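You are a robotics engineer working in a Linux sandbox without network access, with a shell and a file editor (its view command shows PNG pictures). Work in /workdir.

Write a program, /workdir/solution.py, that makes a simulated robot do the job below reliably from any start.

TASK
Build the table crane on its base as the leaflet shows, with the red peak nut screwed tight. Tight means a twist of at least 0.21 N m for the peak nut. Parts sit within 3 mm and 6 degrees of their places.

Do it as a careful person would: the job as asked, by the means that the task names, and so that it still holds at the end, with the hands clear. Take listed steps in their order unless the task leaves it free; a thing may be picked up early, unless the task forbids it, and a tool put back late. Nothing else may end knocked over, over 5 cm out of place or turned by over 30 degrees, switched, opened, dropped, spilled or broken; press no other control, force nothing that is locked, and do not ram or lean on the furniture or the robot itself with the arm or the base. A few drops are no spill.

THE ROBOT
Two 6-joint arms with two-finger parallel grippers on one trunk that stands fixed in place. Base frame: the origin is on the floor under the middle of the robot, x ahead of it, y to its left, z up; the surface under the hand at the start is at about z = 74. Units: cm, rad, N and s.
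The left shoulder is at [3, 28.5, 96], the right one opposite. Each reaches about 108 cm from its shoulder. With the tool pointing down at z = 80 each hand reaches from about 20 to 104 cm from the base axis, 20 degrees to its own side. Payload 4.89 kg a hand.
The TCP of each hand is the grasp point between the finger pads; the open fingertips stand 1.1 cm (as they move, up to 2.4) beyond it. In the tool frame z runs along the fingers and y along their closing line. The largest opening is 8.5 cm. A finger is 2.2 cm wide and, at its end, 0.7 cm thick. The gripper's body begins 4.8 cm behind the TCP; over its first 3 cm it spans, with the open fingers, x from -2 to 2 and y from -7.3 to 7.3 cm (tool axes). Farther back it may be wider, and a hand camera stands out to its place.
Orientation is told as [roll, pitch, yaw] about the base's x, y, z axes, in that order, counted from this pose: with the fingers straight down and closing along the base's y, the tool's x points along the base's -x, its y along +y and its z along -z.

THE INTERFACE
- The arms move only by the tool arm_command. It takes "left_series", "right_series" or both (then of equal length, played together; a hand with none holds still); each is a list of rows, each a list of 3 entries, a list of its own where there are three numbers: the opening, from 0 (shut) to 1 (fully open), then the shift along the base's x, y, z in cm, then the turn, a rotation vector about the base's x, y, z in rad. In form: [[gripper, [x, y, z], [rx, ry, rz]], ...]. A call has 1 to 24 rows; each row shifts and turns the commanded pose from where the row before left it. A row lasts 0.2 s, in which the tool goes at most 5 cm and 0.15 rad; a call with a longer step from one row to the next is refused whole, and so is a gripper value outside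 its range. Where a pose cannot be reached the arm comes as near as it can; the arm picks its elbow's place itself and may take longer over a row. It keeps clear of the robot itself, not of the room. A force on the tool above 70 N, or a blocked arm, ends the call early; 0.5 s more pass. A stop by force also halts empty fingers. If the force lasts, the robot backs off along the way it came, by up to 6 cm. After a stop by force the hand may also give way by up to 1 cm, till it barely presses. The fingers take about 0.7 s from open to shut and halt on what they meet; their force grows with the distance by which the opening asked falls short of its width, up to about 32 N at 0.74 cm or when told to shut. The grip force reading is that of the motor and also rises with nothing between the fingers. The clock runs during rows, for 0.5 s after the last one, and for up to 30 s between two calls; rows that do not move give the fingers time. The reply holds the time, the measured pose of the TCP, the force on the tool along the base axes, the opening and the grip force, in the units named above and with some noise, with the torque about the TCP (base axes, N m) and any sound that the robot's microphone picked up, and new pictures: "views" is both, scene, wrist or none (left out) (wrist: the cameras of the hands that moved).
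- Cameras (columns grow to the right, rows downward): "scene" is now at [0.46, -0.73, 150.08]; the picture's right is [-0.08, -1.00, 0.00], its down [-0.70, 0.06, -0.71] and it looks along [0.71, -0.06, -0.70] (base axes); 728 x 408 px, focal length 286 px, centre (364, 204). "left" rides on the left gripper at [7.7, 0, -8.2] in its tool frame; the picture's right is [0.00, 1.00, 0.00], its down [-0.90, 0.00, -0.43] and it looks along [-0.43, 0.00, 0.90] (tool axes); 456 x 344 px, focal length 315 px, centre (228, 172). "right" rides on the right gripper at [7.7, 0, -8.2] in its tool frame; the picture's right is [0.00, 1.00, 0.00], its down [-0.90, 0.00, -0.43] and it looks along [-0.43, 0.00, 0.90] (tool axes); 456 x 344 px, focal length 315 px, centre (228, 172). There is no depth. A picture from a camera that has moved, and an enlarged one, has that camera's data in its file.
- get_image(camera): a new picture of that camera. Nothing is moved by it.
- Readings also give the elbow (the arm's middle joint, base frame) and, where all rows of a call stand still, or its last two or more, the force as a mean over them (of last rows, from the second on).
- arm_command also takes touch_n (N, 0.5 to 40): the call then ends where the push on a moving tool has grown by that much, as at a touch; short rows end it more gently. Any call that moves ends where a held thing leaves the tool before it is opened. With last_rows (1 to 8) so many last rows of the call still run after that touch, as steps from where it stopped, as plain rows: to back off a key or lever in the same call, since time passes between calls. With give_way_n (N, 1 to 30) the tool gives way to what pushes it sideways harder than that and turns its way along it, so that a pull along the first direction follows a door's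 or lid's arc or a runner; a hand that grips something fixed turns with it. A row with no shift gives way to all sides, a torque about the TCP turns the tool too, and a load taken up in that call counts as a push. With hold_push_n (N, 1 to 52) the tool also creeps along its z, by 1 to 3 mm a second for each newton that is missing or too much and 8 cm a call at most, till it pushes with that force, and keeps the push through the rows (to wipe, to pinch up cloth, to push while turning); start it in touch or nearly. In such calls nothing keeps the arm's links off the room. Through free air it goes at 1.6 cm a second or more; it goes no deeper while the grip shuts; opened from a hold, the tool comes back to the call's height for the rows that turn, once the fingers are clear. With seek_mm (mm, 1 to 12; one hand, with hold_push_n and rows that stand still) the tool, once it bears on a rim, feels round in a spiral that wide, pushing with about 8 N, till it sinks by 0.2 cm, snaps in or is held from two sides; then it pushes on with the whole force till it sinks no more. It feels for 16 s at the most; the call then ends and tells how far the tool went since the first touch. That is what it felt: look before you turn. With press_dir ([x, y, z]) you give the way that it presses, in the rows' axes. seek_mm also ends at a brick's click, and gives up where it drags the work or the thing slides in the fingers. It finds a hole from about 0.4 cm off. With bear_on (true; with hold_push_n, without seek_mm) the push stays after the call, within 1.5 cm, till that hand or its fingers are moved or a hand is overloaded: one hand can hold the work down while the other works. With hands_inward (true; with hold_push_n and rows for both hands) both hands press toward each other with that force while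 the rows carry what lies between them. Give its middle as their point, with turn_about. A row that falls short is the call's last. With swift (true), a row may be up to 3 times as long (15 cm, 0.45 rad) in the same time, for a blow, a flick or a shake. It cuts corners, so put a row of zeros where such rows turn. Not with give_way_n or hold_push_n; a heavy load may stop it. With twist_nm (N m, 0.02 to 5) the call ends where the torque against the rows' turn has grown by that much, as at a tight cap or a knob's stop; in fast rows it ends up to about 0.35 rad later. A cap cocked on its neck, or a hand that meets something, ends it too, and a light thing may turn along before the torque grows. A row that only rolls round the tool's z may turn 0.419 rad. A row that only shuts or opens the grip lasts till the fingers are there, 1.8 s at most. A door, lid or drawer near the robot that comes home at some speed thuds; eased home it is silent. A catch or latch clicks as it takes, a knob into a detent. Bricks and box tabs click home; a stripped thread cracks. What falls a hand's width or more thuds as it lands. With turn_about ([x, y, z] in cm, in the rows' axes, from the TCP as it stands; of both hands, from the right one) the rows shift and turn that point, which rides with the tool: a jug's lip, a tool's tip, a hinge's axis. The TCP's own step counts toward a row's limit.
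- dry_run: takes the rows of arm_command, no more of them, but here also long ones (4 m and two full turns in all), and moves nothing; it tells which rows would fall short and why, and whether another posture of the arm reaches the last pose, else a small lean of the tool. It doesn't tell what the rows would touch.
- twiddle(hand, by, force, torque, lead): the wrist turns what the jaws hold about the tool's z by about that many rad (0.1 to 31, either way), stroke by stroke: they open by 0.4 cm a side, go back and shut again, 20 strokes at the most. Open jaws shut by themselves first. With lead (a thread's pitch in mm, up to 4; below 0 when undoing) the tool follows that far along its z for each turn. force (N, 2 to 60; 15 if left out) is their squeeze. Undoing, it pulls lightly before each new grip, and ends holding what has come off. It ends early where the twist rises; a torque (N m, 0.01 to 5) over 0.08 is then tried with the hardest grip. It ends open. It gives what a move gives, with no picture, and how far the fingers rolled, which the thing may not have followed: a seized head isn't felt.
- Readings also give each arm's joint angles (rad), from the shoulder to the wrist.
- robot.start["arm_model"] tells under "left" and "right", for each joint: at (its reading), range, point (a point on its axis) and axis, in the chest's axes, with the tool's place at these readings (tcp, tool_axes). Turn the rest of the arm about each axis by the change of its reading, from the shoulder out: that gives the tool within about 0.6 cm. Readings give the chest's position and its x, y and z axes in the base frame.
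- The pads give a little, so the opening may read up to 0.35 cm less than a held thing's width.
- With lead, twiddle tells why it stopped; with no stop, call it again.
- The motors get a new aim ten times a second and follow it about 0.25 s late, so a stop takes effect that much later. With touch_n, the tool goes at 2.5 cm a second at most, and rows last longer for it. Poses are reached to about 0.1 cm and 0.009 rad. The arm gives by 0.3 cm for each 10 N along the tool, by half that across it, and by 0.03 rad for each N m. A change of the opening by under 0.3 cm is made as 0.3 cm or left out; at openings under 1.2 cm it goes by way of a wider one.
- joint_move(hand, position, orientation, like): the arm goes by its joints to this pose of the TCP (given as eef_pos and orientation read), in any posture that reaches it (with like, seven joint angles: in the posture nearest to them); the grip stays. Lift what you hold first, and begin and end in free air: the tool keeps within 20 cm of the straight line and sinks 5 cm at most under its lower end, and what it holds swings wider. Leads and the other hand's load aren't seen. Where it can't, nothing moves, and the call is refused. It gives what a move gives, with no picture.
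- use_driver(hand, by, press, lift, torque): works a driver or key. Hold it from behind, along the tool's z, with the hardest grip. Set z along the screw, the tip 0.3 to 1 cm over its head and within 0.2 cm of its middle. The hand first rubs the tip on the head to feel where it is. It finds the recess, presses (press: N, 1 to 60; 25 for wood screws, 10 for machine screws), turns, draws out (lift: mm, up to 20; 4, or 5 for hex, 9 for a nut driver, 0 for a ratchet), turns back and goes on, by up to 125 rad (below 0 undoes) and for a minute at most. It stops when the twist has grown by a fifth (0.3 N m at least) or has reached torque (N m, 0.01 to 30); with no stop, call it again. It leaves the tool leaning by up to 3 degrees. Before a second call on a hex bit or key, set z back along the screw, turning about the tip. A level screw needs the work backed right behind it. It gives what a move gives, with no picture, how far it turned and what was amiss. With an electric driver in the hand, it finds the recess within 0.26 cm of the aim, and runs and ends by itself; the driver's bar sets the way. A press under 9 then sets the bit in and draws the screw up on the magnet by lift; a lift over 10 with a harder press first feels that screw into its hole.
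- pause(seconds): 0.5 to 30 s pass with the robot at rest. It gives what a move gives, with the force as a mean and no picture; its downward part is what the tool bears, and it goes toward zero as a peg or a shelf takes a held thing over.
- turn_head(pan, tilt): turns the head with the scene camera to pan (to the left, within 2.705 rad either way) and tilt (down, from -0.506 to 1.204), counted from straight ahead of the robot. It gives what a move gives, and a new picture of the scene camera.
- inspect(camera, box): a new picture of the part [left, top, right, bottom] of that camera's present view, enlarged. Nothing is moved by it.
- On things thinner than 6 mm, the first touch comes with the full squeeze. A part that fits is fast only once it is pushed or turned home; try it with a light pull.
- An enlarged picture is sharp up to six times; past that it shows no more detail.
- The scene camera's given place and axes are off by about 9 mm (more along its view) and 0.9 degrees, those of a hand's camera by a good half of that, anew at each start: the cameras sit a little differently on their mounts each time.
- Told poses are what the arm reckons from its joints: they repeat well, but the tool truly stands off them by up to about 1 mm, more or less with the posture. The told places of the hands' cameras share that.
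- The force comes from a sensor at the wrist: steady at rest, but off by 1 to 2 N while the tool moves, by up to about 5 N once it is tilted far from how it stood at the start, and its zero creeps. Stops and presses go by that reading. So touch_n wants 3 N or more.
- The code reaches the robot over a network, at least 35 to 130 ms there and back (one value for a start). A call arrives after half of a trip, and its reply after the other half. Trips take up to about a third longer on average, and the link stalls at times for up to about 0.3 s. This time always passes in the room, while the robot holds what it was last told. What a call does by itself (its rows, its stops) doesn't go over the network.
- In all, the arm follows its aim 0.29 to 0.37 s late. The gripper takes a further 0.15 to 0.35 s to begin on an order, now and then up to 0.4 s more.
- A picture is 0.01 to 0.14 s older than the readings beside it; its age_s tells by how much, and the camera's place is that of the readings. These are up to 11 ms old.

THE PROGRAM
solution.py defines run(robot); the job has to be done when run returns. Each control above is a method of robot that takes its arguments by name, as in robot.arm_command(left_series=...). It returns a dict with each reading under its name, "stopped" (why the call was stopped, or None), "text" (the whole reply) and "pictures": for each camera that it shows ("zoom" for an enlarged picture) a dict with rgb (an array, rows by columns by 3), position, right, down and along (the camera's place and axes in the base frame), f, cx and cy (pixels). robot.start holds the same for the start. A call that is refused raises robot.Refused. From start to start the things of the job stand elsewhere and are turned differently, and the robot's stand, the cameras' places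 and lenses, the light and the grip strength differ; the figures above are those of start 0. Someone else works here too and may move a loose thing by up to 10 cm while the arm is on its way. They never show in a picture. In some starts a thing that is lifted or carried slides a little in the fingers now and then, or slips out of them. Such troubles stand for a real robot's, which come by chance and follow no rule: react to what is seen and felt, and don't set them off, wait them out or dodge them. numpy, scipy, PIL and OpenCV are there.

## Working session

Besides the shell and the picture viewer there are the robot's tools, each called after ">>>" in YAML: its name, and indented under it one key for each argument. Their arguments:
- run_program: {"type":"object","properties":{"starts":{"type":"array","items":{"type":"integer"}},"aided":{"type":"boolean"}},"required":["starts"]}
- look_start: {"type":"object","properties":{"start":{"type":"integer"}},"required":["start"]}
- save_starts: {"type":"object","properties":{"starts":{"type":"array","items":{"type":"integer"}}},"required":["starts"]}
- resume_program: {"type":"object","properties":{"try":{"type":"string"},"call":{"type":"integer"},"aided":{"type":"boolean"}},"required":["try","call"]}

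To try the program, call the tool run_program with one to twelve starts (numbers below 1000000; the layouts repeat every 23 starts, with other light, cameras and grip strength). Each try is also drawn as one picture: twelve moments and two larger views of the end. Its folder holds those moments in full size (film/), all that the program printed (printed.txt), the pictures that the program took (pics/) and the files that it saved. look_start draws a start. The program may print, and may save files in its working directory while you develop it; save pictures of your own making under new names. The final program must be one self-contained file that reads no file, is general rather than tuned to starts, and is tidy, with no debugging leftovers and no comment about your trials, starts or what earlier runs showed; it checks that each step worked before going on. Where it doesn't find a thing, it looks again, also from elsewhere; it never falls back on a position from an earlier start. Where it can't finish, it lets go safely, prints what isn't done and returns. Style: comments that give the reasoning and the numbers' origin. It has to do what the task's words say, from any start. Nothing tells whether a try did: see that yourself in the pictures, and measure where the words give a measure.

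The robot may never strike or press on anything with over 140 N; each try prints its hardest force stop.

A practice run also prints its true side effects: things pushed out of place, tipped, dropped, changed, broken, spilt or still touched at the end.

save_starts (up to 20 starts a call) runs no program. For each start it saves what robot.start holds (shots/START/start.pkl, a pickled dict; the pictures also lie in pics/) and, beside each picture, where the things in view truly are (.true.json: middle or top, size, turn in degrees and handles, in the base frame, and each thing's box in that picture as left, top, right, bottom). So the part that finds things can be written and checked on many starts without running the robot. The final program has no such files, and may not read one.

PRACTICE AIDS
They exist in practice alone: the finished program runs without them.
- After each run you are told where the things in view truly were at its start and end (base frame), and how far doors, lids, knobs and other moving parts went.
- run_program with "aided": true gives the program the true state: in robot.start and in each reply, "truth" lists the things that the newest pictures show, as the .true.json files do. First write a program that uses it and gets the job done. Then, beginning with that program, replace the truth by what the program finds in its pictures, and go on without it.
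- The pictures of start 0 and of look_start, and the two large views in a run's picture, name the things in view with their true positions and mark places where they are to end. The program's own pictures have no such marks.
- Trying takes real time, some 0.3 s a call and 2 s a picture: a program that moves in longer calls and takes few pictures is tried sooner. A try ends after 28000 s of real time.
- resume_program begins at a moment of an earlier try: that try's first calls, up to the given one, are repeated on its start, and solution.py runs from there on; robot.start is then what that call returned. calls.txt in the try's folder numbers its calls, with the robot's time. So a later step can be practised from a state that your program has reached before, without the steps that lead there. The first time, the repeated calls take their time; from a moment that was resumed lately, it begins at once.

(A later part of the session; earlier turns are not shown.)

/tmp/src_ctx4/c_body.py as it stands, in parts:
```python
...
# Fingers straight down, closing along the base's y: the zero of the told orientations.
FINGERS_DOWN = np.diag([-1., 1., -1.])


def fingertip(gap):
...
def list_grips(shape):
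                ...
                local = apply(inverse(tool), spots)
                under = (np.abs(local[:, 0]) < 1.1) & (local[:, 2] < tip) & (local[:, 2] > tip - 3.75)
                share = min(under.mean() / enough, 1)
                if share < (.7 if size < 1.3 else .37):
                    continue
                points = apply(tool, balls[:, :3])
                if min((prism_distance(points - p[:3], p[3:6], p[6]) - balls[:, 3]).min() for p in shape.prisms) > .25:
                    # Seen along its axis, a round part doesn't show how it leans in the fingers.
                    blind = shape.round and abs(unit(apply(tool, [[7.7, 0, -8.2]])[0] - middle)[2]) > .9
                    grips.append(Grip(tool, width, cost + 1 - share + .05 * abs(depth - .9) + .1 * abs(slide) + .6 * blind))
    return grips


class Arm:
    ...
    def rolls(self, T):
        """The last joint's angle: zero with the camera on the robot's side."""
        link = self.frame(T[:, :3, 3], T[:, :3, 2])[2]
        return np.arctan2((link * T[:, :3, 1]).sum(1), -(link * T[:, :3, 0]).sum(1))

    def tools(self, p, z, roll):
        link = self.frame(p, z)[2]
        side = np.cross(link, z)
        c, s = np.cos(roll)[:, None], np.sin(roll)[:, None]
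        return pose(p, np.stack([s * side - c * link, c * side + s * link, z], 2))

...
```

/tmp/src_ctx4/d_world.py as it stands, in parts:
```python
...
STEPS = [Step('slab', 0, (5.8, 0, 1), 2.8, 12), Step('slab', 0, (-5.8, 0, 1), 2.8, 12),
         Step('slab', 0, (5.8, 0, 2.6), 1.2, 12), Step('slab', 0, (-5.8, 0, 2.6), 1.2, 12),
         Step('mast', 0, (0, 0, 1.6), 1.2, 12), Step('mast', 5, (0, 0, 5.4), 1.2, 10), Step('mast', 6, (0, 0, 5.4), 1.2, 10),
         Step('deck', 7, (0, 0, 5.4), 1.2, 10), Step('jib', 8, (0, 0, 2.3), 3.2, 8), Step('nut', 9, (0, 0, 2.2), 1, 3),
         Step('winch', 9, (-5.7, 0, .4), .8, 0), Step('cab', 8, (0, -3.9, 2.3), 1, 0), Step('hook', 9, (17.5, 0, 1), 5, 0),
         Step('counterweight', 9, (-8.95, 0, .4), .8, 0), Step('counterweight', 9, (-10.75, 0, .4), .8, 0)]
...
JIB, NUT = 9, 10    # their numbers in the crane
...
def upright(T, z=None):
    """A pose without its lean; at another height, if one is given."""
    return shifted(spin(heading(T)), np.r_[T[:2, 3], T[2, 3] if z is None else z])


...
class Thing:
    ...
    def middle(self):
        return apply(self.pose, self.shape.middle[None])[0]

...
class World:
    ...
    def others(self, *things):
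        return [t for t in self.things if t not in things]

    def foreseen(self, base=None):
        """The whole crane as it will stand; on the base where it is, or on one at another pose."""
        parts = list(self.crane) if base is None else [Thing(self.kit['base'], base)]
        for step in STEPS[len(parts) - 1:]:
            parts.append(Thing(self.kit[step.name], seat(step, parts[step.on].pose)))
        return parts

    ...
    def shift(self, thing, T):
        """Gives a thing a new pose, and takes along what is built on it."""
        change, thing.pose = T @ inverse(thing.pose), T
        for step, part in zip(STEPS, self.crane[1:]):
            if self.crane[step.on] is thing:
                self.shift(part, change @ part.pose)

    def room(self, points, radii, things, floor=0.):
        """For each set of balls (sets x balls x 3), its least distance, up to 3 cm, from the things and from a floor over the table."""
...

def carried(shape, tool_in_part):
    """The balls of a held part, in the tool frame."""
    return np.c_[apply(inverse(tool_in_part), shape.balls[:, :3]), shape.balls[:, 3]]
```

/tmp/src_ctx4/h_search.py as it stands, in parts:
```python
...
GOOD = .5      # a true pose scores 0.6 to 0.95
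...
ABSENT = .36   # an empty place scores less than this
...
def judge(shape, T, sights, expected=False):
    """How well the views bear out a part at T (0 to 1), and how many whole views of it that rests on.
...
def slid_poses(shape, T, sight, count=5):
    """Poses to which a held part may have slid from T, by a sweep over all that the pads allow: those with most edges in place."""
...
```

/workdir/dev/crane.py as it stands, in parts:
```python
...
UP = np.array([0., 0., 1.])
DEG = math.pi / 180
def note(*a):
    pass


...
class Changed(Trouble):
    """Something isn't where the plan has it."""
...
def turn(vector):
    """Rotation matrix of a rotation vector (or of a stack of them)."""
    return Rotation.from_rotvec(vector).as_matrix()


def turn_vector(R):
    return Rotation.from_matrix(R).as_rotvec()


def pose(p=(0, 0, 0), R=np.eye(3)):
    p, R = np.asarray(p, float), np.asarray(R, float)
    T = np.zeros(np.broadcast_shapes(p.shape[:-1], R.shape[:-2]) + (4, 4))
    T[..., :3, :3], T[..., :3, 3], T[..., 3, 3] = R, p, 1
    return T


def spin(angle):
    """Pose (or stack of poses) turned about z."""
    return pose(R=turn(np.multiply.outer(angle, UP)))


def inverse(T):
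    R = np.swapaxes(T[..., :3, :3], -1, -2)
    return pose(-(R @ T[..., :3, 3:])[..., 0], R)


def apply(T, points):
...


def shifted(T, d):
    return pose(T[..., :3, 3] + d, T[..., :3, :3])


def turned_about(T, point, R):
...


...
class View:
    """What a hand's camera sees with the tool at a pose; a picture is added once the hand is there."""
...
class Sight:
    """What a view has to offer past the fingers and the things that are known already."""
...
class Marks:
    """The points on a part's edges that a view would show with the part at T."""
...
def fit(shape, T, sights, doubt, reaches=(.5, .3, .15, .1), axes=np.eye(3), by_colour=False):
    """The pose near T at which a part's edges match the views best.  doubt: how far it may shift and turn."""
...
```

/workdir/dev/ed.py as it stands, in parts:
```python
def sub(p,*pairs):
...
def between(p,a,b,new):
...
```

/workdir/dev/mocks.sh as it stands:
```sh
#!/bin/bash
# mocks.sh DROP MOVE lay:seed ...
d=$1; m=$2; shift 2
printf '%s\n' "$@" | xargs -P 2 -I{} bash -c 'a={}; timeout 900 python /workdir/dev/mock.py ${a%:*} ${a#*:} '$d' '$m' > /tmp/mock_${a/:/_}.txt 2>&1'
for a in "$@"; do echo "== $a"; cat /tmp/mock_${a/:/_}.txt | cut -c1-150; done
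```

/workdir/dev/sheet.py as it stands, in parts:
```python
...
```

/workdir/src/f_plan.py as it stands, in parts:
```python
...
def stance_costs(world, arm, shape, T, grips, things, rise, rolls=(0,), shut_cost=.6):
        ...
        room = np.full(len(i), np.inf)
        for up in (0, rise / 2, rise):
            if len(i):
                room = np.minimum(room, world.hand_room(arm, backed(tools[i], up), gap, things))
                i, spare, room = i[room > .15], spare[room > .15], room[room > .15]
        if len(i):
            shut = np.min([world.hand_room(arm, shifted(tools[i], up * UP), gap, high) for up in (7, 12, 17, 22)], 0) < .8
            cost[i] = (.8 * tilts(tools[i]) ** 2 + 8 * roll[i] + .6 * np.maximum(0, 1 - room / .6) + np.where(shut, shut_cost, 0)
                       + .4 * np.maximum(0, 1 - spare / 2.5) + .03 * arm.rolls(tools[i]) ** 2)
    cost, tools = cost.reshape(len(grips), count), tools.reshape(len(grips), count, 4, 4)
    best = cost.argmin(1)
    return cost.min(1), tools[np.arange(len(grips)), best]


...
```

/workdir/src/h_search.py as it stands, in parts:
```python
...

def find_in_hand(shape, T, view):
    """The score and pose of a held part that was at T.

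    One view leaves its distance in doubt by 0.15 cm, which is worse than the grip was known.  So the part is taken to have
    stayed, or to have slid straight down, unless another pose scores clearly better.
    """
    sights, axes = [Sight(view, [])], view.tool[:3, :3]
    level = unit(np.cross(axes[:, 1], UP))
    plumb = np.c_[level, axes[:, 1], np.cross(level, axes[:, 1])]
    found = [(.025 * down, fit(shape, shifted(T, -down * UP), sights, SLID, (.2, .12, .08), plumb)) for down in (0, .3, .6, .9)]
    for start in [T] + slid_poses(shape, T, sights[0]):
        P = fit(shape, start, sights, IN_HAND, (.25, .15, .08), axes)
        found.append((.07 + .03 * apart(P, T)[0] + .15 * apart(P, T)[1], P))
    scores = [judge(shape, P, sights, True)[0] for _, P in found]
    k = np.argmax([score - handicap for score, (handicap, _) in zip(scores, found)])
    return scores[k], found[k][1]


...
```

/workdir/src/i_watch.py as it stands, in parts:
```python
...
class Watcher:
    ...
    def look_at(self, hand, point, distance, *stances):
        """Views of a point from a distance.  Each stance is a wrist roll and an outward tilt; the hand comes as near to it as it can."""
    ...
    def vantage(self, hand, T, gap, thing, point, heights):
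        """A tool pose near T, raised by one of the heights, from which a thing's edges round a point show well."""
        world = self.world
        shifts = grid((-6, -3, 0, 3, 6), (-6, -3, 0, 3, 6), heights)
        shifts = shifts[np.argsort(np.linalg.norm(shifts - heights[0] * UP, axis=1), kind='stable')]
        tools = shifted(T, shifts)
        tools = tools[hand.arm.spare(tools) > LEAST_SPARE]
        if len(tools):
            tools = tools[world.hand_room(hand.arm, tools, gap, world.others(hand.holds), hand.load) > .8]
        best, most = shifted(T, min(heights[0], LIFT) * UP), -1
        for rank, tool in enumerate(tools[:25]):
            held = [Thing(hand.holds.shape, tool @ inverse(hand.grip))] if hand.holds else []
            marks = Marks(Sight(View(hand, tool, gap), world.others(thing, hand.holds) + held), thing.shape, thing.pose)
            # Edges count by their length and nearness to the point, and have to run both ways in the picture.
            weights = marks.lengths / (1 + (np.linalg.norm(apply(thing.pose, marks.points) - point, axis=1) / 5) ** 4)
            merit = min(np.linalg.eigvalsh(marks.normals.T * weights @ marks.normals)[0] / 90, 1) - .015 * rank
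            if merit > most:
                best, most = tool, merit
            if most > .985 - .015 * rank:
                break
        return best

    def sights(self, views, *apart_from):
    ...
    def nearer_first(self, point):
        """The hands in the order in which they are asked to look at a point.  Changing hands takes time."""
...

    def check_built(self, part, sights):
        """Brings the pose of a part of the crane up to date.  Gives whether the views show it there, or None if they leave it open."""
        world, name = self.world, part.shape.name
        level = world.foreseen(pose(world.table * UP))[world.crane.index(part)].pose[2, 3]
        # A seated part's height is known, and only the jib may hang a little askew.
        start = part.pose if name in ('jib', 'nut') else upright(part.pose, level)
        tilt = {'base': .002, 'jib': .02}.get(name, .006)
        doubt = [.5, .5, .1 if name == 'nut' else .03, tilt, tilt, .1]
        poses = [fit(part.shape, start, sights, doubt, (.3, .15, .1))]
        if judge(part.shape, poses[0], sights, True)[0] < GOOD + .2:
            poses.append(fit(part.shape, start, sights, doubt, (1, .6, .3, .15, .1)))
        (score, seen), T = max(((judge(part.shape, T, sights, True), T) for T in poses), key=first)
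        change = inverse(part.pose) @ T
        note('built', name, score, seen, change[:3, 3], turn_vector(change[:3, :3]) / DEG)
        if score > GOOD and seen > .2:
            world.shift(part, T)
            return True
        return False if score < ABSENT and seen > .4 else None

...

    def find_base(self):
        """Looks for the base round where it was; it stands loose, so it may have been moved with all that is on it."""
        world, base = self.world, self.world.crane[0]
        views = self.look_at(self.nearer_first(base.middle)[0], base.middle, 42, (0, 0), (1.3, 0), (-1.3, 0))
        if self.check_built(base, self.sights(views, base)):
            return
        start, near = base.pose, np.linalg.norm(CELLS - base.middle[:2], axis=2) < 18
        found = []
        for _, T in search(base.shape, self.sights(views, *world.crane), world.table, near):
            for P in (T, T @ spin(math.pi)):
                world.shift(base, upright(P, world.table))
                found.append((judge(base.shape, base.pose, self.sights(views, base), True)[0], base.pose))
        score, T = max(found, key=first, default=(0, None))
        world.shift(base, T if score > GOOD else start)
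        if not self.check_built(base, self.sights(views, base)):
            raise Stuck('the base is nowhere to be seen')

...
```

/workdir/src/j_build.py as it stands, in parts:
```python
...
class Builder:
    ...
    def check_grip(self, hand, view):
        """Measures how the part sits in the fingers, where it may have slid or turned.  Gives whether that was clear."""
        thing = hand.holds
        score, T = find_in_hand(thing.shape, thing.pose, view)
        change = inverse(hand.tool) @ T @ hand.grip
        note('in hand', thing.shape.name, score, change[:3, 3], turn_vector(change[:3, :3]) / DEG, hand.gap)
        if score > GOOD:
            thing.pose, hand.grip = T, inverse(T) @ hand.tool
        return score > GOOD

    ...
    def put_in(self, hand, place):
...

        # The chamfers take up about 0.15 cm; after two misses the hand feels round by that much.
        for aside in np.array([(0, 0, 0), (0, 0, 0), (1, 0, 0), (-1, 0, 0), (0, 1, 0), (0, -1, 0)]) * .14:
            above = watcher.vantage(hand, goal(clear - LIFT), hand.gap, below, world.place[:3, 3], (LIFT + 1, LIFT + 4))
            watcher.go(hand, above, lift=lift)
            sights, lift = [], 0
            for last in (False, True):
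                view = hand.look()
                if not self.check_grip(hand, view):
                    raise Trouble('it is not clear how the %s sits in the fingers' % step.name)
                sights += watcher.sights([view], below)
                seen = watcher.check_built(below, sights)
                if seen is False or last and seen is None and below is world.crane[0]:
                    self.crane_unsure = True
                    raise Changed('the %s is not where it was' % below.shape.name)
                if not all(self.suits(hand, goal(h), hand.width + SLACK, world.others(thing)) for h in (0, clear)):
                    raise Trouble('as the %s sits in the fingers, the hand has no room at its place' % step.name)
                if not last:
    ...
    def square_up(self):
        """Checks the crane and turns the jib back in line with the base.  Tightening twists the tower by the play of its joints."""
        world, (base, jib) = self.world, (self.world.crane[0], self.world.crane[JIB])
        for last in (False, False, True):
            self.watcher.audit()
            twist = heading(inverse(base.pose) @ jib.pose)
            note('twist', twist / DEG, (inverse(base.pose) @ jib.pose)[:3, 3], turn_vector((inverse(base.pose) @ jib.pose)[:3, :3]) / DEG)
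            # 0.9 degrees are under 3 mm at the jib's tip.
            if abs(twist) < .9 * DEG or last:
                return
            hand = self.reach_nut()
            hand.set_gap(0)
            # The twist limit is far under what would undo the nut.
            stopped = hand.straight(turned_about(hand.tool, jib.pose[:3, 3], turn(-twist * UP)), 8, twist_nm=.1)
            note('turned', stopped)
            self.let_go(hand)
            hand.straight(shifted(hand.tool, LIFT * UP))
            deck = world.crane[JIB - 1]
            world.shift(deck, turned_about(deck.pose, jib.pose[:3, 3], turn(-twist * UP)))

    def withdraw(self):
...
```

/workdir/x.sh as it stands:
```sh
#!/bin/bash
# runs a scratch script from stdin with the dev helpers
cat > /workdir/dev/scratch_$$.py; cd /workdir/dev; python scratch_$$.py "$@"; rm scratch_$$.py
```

```bash
cd /workdir; ./x.sh <<'EOF'
from ed import *
between('i_watch.py','    def check_built(','    def find_base(','''    def check_built(self, part, sights, turns=(0,)):
        """Brings the pose of a part of the crane up to date.  Gives whether the views show it there, or None if they leave it open."""
        world, name = self.world, part.shape.name
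        level = world.foreseen(pose(world.table * UP))[world.crane.index(part)].pose[2, 3]
        # A seated part's height is known, and only the jib may hang a little askew.
        start = part.pose if name in ('jib', 'nut') else upright(part.pose, level)
        tilt = {'base': .002, 'jib': .02}.get(name, .006)
        doubt, found = [.5, .5, .1 if name == 'nut' else .03, tilt, tilt, .1], []
        # A narrow search may lock on a neighbouring edge; a wide one has to do clearly better to count.
        for angle, reaches in itertools.product(turns, ((.3, .15, .1), (1, .6, .3, .15, .1))):
            T = fit(part.shape, start @ spin(angle), sights, doubt, reaches)
            score, seen = judge(part.shape, T, sights, True)
            found.append((score - .04 * bool(found), score, seen, T))
        _, score, seen, T = max(found, key=first)
        change = inverse(part.pose) @ T
        note('built', name, score, seen, change[:3, 3], turn_vector(change[:3, :3]) / DEG)
        if score < GOOD or seen < .2:
            return False if score < ABSENT and seen > .4 else None
        # Only base and jib are long enough to tell the poses of what is on them.
        if name in ('base', 'jib'):
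            world.shift(part, T)
        part.pose = T
        return True

    def audit(self):
        """Looks at the crane; in doubt, from more sides.  A part that isn't in its place, and all after it, no longer count as built."""
        world, base, views = self.world, self.world.crane[0], []
        top = world.crane[:JIB + 1][-1]
        for stances in (((.5, .25), (-.5, .25)), ((1.8, .1), (-1.8, .1))):
            point = np.r_[base.middle[:2], top.middle[2]]
            views += self.look_at(self.nearer_first(point)[0], point, 30, *stances)
            if not self.check_built(base, self.sights(views, base)):
                self.find_base()
            # The lower slabs are hidden under the upper ones.  The tower's joints let the jib turn by 4 degrees.
            there = {part: number < min(3, len(world.crane) - 2)
                     or self.check_built(part, self.sights(views, part), (0, -.06, .06) if number == JIB else (0,))
                     for number, part in enumerate(world.crane[1:], 1)}
            for step, part in list(zip(STEPS, world.crane[1:]))[::-1]:
                if there[part]:
                    there[world.crane[step.on]] = True
            if there.get(top, True) and False not in there.values():
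                return
        for step, part in zip(STEPS, world.crane[1:]):
            if there.get(world.crane[step.on]) is False:
                there[part] = False
        gone = [part for part in world.crane if there.get(part) is False]
        if gone:
            world.crane, world.things = world.crane[:world.crane.index(gone[0])], world.others(*gone)
            raise Changed('the %s is no longer in its place' % gone[0].shape.name)

''')
sub('i_watch.py',
('''            marks = Marks(Sight(View(hand, tool, gap), world.others(thing, hand.holds) + held), thing.shape, thing.pose)
''','''            marks = Marks(Sight(View(hand, tool, gap), world.others(thing, hand.holds) + held), thing.shape, thing.pose)
            hidden = held and world.blocks_view(tool[None], world.others(hand.holds))[0]
'''),
('''[0] / 90, 1) - .015 * rank
''','''[0] / 90, 1) - .015 * rank - .5 * bool(hidden)
'''))
sub('d_world.py',
('''

def carried(''','''
    def blocks_view(self, tools, things):
        """For each tool pose, whether something stands between the hand's camera and the pads."""
        sight_line = np.linspace(CAMERA, [2, 0, 0], 9)
        return self.room(apply(tools, sight_line), np.full(9, .3), things) < .5


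def carried('''))
sub('c_body.py',
('''FINGERS_DOWN = np.diag([-1., 1., -1.])
''','''FINGERS_DOWN = np.diag([-1., 1., -1.])
CAMERA = np.array([7.7, 0, -8.2])    # in the tool frame
'''),
('''apply(tool, [[7.7, 0, -8.2]])[0]''','''apply(tool, [CAMERA])[0]'''))
sub('f_plan.py',
('''                       + .4 * np.maximum(0, 1 - spare / 2.5) + .03 * arm.rolls(tools[i]) ** 2)
''','''                       + .4 * np.maximum(0, 1 - spare / 2.5) + .03 * arm.rolls(tools[i]) ** 2
                       + .5 * world.blocks_view(shifted(tools[i], rise * UP), high))
'''))
sub('h_search.py',
('''def find_in_hand(shape, T, view):
''','''def find_in_hand(shape, T, sight):
'''),
('''    sights, axes = [Sight(view, [])], view.tool[:3, :3]
''','''    sights, axes = [sight], sight.view.tool[:3, :3]
'''),
('''    for start in [T] + slid_poses(shape, T, sights[0]):
''','''    for start in [T] + slid_poses(shape, T, sight):
'''))
sub('j_build.py',
('''        score, T = find_in_hand(thing.shape, thing.pose, view)
''','''        score, T = find_in_hand(thing.shape, thing.pose, self.watcher.sights([view], thing)[0])
'''),
('''                if not self.check_grip(hand, view):
                    raise Trouble''','''                hidden = last and world.blocks_view(hand.tool[None], world.others(thing))[0]
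                if not hidden and not self.check_grip(hand, view):
                    raise Trouble'''),
('''            deck = world.crane[JIB - 1]
            world.shift(deck, turned_about(deck.pose, jib.pose[:3, 3], turn(-twist * UP)))
''','''            deck = world.crane[JIB - 1]
            world.shift(deck, turned_about(deck.pose, jib.pose[:3, 3], turn(-twist * UP)))
'''))
EOF
./build.sh; cat dev/t10.py | head -30
```

```text
from vt import *
import collections
D=collections.defaultdict(list)
for run in sys.argv[1:]:
    L=[x for x in rec.load(run) if x[0]!='note']
    ns=[n for n,x in enumerate(L) if x[0]=='get_image' and x[3] in('put_in','put_down')]
    if run=='014_start1': ns=[n for n in ns if n<120 or 295<n<302]
    V=load(run,ns); last=-9
    for n,v in V.items():
        t=v.held
        if t is None: continue
        sc,T=find_in_hand(t.shape,t.pose,v); ch=inverse(v.tool)@T@inverse(t.pose)@v.tool
        x=np.r_[sc,v.tool[:3,:3].T@(apply(T,t.shape.middle[None])[0]-t.middle),turn_vector(ch[:3,:3])/DEG]
        if length(x[1:4])>.2 or np.abs(x[4:]).max()>2 or sc<.7: print(run,n,t.shape.name,x.round(2),'second' if n-last<4 else '')
        elif n-last>3: D[t.shape.name].append(x)
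        last=n
for k,v in D.items(): print(k,len(v),np.mean(v,0).round(2),np.std(v,0).round(2))
```

```bash
cd /workdir/dev; sed -i 's/find_in_hand(t.shape,t.pose,v)/find_in_hand(t.shape,t.pose,Sight(v,[u for u in v.things if u is not t]))/' t10.py; ./mocks.sh .15 .02 10:4 0:1; grep -h "twist\|ease" ../runs/mock_10_4/notes.txt
```

```text
== 10:4
169 293s Step 9: the jib has left the fingers.
179 310s Step 9: the jib is not as wide between the fingers as it should be.
190 331s Step 9: the jib is not as wide between the fingers as it should be.
200 347s Step 9: the jib is not as wide between the fingers as it should be.
253 453s Step 10: the nut is no longer where it was.
274 495s Step 10: the nut has left the fingers.
353 787s Step 12: the cab has left the fingers.
378 844s Step 12: the cab lies otherwise than planned.
452 988s Step 15: the counterweight is not as wide between the fingers as it should be.
485 1041s The crane is built and its nut is tight.
calls 486 t 1045.4500000000385 cpu 242 real 249 MB 574
MOCK 10 4 built 15 rolled 37.5
== 0:1
321 712s Step 15: the counterweight is nowhere to be seen.
377 820s Step 15: the counterweight is nowhere to be seen.
433 929s Step 15: the counterweight is nowhere to be seen.
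489 1038s Step 15: the counterweight is nowhere to be seen.
545 1147s Step 15: the counterweight is nowhere to be seen.
545 1147s Gave up: step 15 went wrong too often. Not built in: counterweight. The nut is tight.
calls 546 t 1150.8500000000795 cpu 265 real 274 MB 646
MOCK 0 1 built 14 rolled 37.5
316   725  198 twiddle the twist at the wrist rose to the torque asked  1.50 -0.02 [0 0 0] [0.01 -0.00 2.79]
321   732  200 twist 0.08 [-0.03 -0.01 20.09] [0.25 -0.02 0.08]
332   747  201 ease 0.45 None [-0.00 -0.00 0.45] 0.67 0.75 0.03 0.15
396   883  230 ease 0.45 None [0.00 -0.00 0.45] 0.84 0.86 0.01 0.56
413   916  234 ease 3.30 None [0.00 0.00 3.30] 0.89 0.90 0.01 0.73
415   921  234 ease 0.45 None [0.00 0.00 0.45] 0.89 0.91 0.02 0.67
432   952  238 ease 0.45 None [0.00 -0.00 0.45] 0.47 0.00 0.01 0.04
477  1030  246 ease 0.45 None [-0.00 0.00 0.45] 0.57 0.57 0.01 0.16
485  1041  249 twist 0.10 [-0.03 -0.01 20.12] [0.24 0.09 0.10]
```

```bash
cd /workdir; awk '$1>=245 && $1<=325' runs/mock_0_1/notes.txt | grep -v "at pick\| down \|above\|built " | cut -c1-130 | head -70; grep MOCK runs/mock_0_1/notes.txt; echo;  awk '$1>=165 && $1<=225' runs/mock_10_4/notes.txt | grep -v "at pick\| down \|above\|built " | cut -c1-130
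```

```text
246   580   99 twiddle None 9.00 -0.01 [0 0 0] [0.00 -0.00 2.94]
249   588   99 twiddle the twist at the wrist rose to the torque asked  1.50 -0.04 [0 0 0] [0.01 -0.00 2.79]
254   594  101 twist -0.05 [-0.08 -0.00 20.15] [0.24 -0.16 -0.05]
254   594  102 move left winch True 0.08 0.00 0.00 
257   601  102 refit winch 0.91 [0.03 0.01]
259   604  102 gap 2.60 2.60
261   608  102 in hand winch 0.87 [0.00 -0.00 0.02] [0.02 -0.04 -0.05] 2.60
263   610  103 in hand winch 0.87 [0.00 0.00 0.00] [0.01 -0.03 -0.04] 2.60
266   614  104 ease 0.45 None [0.00 0.00 0.45] 0.95 0.94 0.01 0.40
270   619  104 seated winch 0.77 0.82 [0.00 -0.04 0.08] [-0.42 -0.58 -0.04]
270   619  105 move right cab True 0.04 0.00 0.00 
273   627  105 refit cab 0.93 [0.11 0.03]
275   630  105 gap 3.01 3.00
277   636  105 in hand cab 0.90 [-0.01 -0.01 -0.02] [-0.02 0.20 -0.05] 3.01
279   637  106 in hand cab 0.90 [-0.00 0.00 0.00] [-0.02 0.14 -0.04] 3.01
282   642  107 ease 0.45 None [-0.00 0.00 0.45] 0.81 0.79 0.04 0.17
286   647  107 seated cab 0.91 1.00 [-0.01 0.06 -0.05] [0.98 0.04 0.09]
286   647  114 move left hook True 2.17 30.00 49.67 
289   656  115 refit hook 0.90 [0.02 0.01]
292   662  117 gap 2.41 2.40
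295   672  118 in hand hook 0.90 [0.00 0.00 0.01] [0.16 0.05 -0.09] 2.41
297   673  119 in hand hook 0.90 [-0.00 0.01 0.00] [0.08 0.04 -0.04] 2.41
300   679  119 ease 3.30 None [-0.00 0.00 3.30] 0.90 0.85 0.00 0.23
302   684  119 ease 0.45 None [-0.00 0.00 0.45] 0.90 0.88 0.01 0.23
306   690  120 seated hook 0.93 0.42 [0.04 0.01 -0.03] [-0.03 -0.13 0.06]
306   690  121 move left counterweight True 0.12 0.00 0.00 
308   694  121 refit counterweight 0.94 [0.04 0.01]
310   697  121 gap 2.81 2.80
312   701  121 in hand counterweight 0.91 [0.00 -0.00 0.06] [0.12 -0.02 -0.15] 2.81
314   702  122 in hand counterweight 0.85 [0.00 0.01 -0.00] [0.09 -0.02 -0.11] 2.81
317   706  122 ease 0.45 None [-0.00 0.00 0.45] 0.87 0.83 0.05 0.24
321   712  123 seated counterweight 0.87 0.77 [0.08 -0.01 -0.01] [-0.24 0.12 -0.05]
321   712  123 !! Step 15: the counterweight is nowhere to be seen.
417   889  186 MOCK moved counterweight [70.52 40.50 75.50]
428   917  191 MOCK moved counterweight [71.84 40.26 75.50]
478  1009  225 MOCK moved counterweight [70.56 40.09 75.50]
515  1083  254 MOCK moved counterweight [65.79 39.94 75.50]

166   288   79 refit jib 0.94 [0.08 0.02]
168   291   79 gap 3.27 3.00
169   291   80 MOCK dropped jib [100.11 -22.64 74.80] 0.00
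169   293   80 !! Step 9: the jib has left the fingers.
173   301   99 guess jib 0.87 [100.11 -22.63 74.80] 0.43 True
173   301   99 tracked jib 0.87 [100.11 -22.63 74.80] 0.43 True
173   301  100 move right jib True 3.03 20.00 24.81 
175   304  100 refit jib 0.93 [0.01 0.00]
177   307  100 gap 3.36 3.00
179   310  100 !! Step 9: the jib is not as wide between the fingers as it should be.
183   318  119 guess jib 0.86 [100.11 -22.64 74.80] 0.44 True
183   318  119 tracked jib 0.86 [100.11 -22.64 74.80] 0.44 True
183   318  119 move right jib True 3.26 20.00 24.81 
186   325  119 refit jib 0.94 [0.08 0.01]
188   328  119 gap 3.35 3.00
190   331  119 !! Step 9: the jib is not as wide between the fingers as it should be.
194   339  138 guess jib 0.86 [100.11 -22.63 74.80] 0.46 True
194   339  138 tracked jib 0.86 [100.11 -22.63 74.80] 0.46 True
194   339  138 move right jib True 4.03 20.00 24.81 
196   342  138 refit jib 0.93 [0.01 0.00]
198   345  138 gap 3.36 3.00
200   347  138 !! Step 9: the jib is not as wide between the fingers as it should be.
204   355  158 guess jib 0.86 [100.11 -22.64 74.80] 0.44 True
204   355  158 tracked jib 0.86 [100.11 -22.64 74.80] 0.44 True
204   355  158 move right jib False -0.20 25.00 25.00 pinch
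206   359  159 refit jib 0.88 [0.02 0.01]
208   362  159 gap 5.33 5.50
210   367  160 in hand jib 0.87 [0.00 -0.01 0.01] [-0.20 0.01 0.09] 5.33
214   373  160 refit jib 0.88 [0.01 0.01]
214   373  161 move left jib True 0.27 10.00 10.40 
217   382  161 refit jib 0.93 [0.02 0.01]
219   385  161 gap 3.00 3.00
221   390  162 in hand jib 0.93 [-0.01 -0.00 -0.04] [0.06 0.10 0.00] 3.00
223   391  163 in hand jib 0.93 [-0.00 -0.00 -0.00] [0.02 0.01 0.01] 3.00
```

```bash
cd /workdir; awk '$1<=100' runs/mock_0_1/notes.txt | grep -v "at pick\| down \|above\|built " | cut -c1-130 | head -40; awk '$1>=321 && $1<=377' runs/mock_0_1/notes.txt | head -30; ./x.sh <<'EOF'
from vt import *
for t in truth.world(K,0).things: print(t.shape.name,t.middle)
EOF
```

```text
 18    25    4 found base 0.90 [71.69 -6.98 74.59] 0.53 True
 26    38   15 calibrated right [-0.02 -0.00 0.01 -0.00 0.00 -0.00 0.01 -0.02 0.01 0.00] [0.93 0.91 0.91 0.90]
 35    58   26 calibrated left [-0.00 0.01 -0.00 0.00 0.00 -0.00 0.01 -0.02 0.03 0.00] [0.88 0.89 0.92 0.89]
 35    58   27 found mast 0.87 [72.31 -49.20 77.00] 0.09 True
 35    58   27 found mast 0.88 [72.22 -37.57 77.00] 0.46 True
 35    58   28 found mast 0.90 [63.51 -26.70 77.00] 0.15 True
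 35    58   29 found jib 0.85 [95.34 -5.67 74.80] 0.16 True
 35    58   31 found deck 0.73 [93.56 -33.32 75.60] 0.61 True
 35    58   31 found slab 0.94 [91.10 38.91 74.80] 0.32 True
 35    58   32 found slab 0.93 [76.11 21.40 74.80] 0.35 True
 35    58   33 found slab 0.94 [84.57 10.00 74.80] 0.85 True
 35    58   34 found slab 0.93 [79.28 35.01 74.80] 0.58 True
 35    58   34 found cab 0.89 [85.00 -43.25 75.50] 0.32 True
 35    58   35 found winch 0.79 [62.90 19.51 75.30] 0.37 True
 35    58   36 found nut 0.78 [81.03 -23.58 75.37] 100.61 True
 35    58   37 found hook 0.85 [87.04 -18.25 75.41] 79.67 True
 35    58   38 found stand 0.94 [85.60 -32.90 76.65] 0.22 True
 39    66   40 guess counterweight 0.91 [66.91 9.27 75.50] 179.67 True
 39    66   40 tracked counterweight 0.91 [66.91 9.27 75.50] 179.67 True
 80   146   60 move left slab True 0.44 0.00 0.00 
 82   149   60 refit slab 0.91 [0.02 0.00]
 84   152   60 gap 3.60 3.60
 86   156   61 in hand slab 0.86 [-0.00 -0.00 0.02] [0.05 0.05 -0.00] 3.60
 88   158   61 in hand slab 0.86 [0.00 0.00 -0.00] [0.05 0.03 -0.00] 3.60
 91   166   62 push force [-0.00 0.00 -0.09] [0 0 0]
 94   169   62 seated slab 0.92 0.92 [-0.00 0.01 -0.04] [0.02 -0.18 -0.06]
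 94   169   63 move left slab True 0.45 0.00 0.00 
 96   173   63 refit slab 0.90 [0.04 0.00]
 98   176   63 gap 3.60 3.60
100   181   63 in hand slab 0.85 [-0.00 0.00 0.01] [0.08 0.08 0.01] 3.60
321   712  123 built jib 0.92 0.42 [-0.09 -0.01 0.05] [0.03 0.54 -0.05]
321   712  123 seated counterweight 0.87 0.77 [0.08 -0.01 -0.01] [-0.24 0.12 -0.05]
321   712  123 !! Step 15: the counterweight is nowhere to be seen.
329   726  131 guess counterweight 0.44 [62.59 -1.26 96.56] 3.09 False
336   742  134 tracked counterweight 0.27 [62.53 -1.29 96.70] 5.81 False
377   820  162 !! Step 15: the counterweight is nowhere to be seen.
slab [76.1 21.4 74.8]
slab [79.3 35.  74.8]
slab [84.6 10.  74.8]
slab [91.1 38.9 74.8]
counterweight [66.9  9.3 75.5]
counterweight [68.9 37.3 75.5]
base [71.7 -7.  74.6]
cab [ 85.  -43.3  75.5]
jib [95.328 -5.7   74.8  ]
winch [62.9 19.5 75.3]
hook [ 87.031 -18.265  75.36 ]
mast [ 63.5 -26.7  77. ]
mast [ 72.2 -37.6  77. ]
mast [ 72.3 -49.2  77. ]
nut [ 81.016 -23.585  75.355]
deck [ 93.526 -33.347  75.55 ]
leaflet [112.402  -8.736  88.005]
stand [ 85.575 -32.918  76.65 ]
```

```bash
cd /workdir; ls; ls runs | tail -30; wc -l src/*.py; cat solution.py; cat build.sh
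```

```text
build.sh
dev
pics
runs
shots
solution.py
src
start0
tr.py
x.sh
010_start47
011_start10
011_start11
011_start13
011_start18
011_start2
011_start3
011_start5
011_start8
012_start2
013_start2
014_start0
014_start1
014_start10
014_start18
014_start19
014_start2
015_start2
016_start1
016_start10
016_start19
016_start3
016_start5
016_start8
mock_0_1
mock_10_4
mock_2_2
mock_4_0
mock_7_1
mock_9_3
   120 src/a_head.py
   222 src/b_kit.py
   146 src/c_body.py
   175 src/d_world.py
    97 src/e_hand.py
   475 src/f_plan.py
   233 src/g_view.py
   242 src/h_search.py
   402 src/i_watch.py
   398 src/j_build.py
  2510 total
import sys; sys.path.insert(0,'/workdir/dev')
import harness
def run(robot): harness.run(robot,limit=1500)
#!/bin/bash
# joins the sections into one program
cat /workdir/src/[a-z]_*.py > /workdir/dev/crane.py
```

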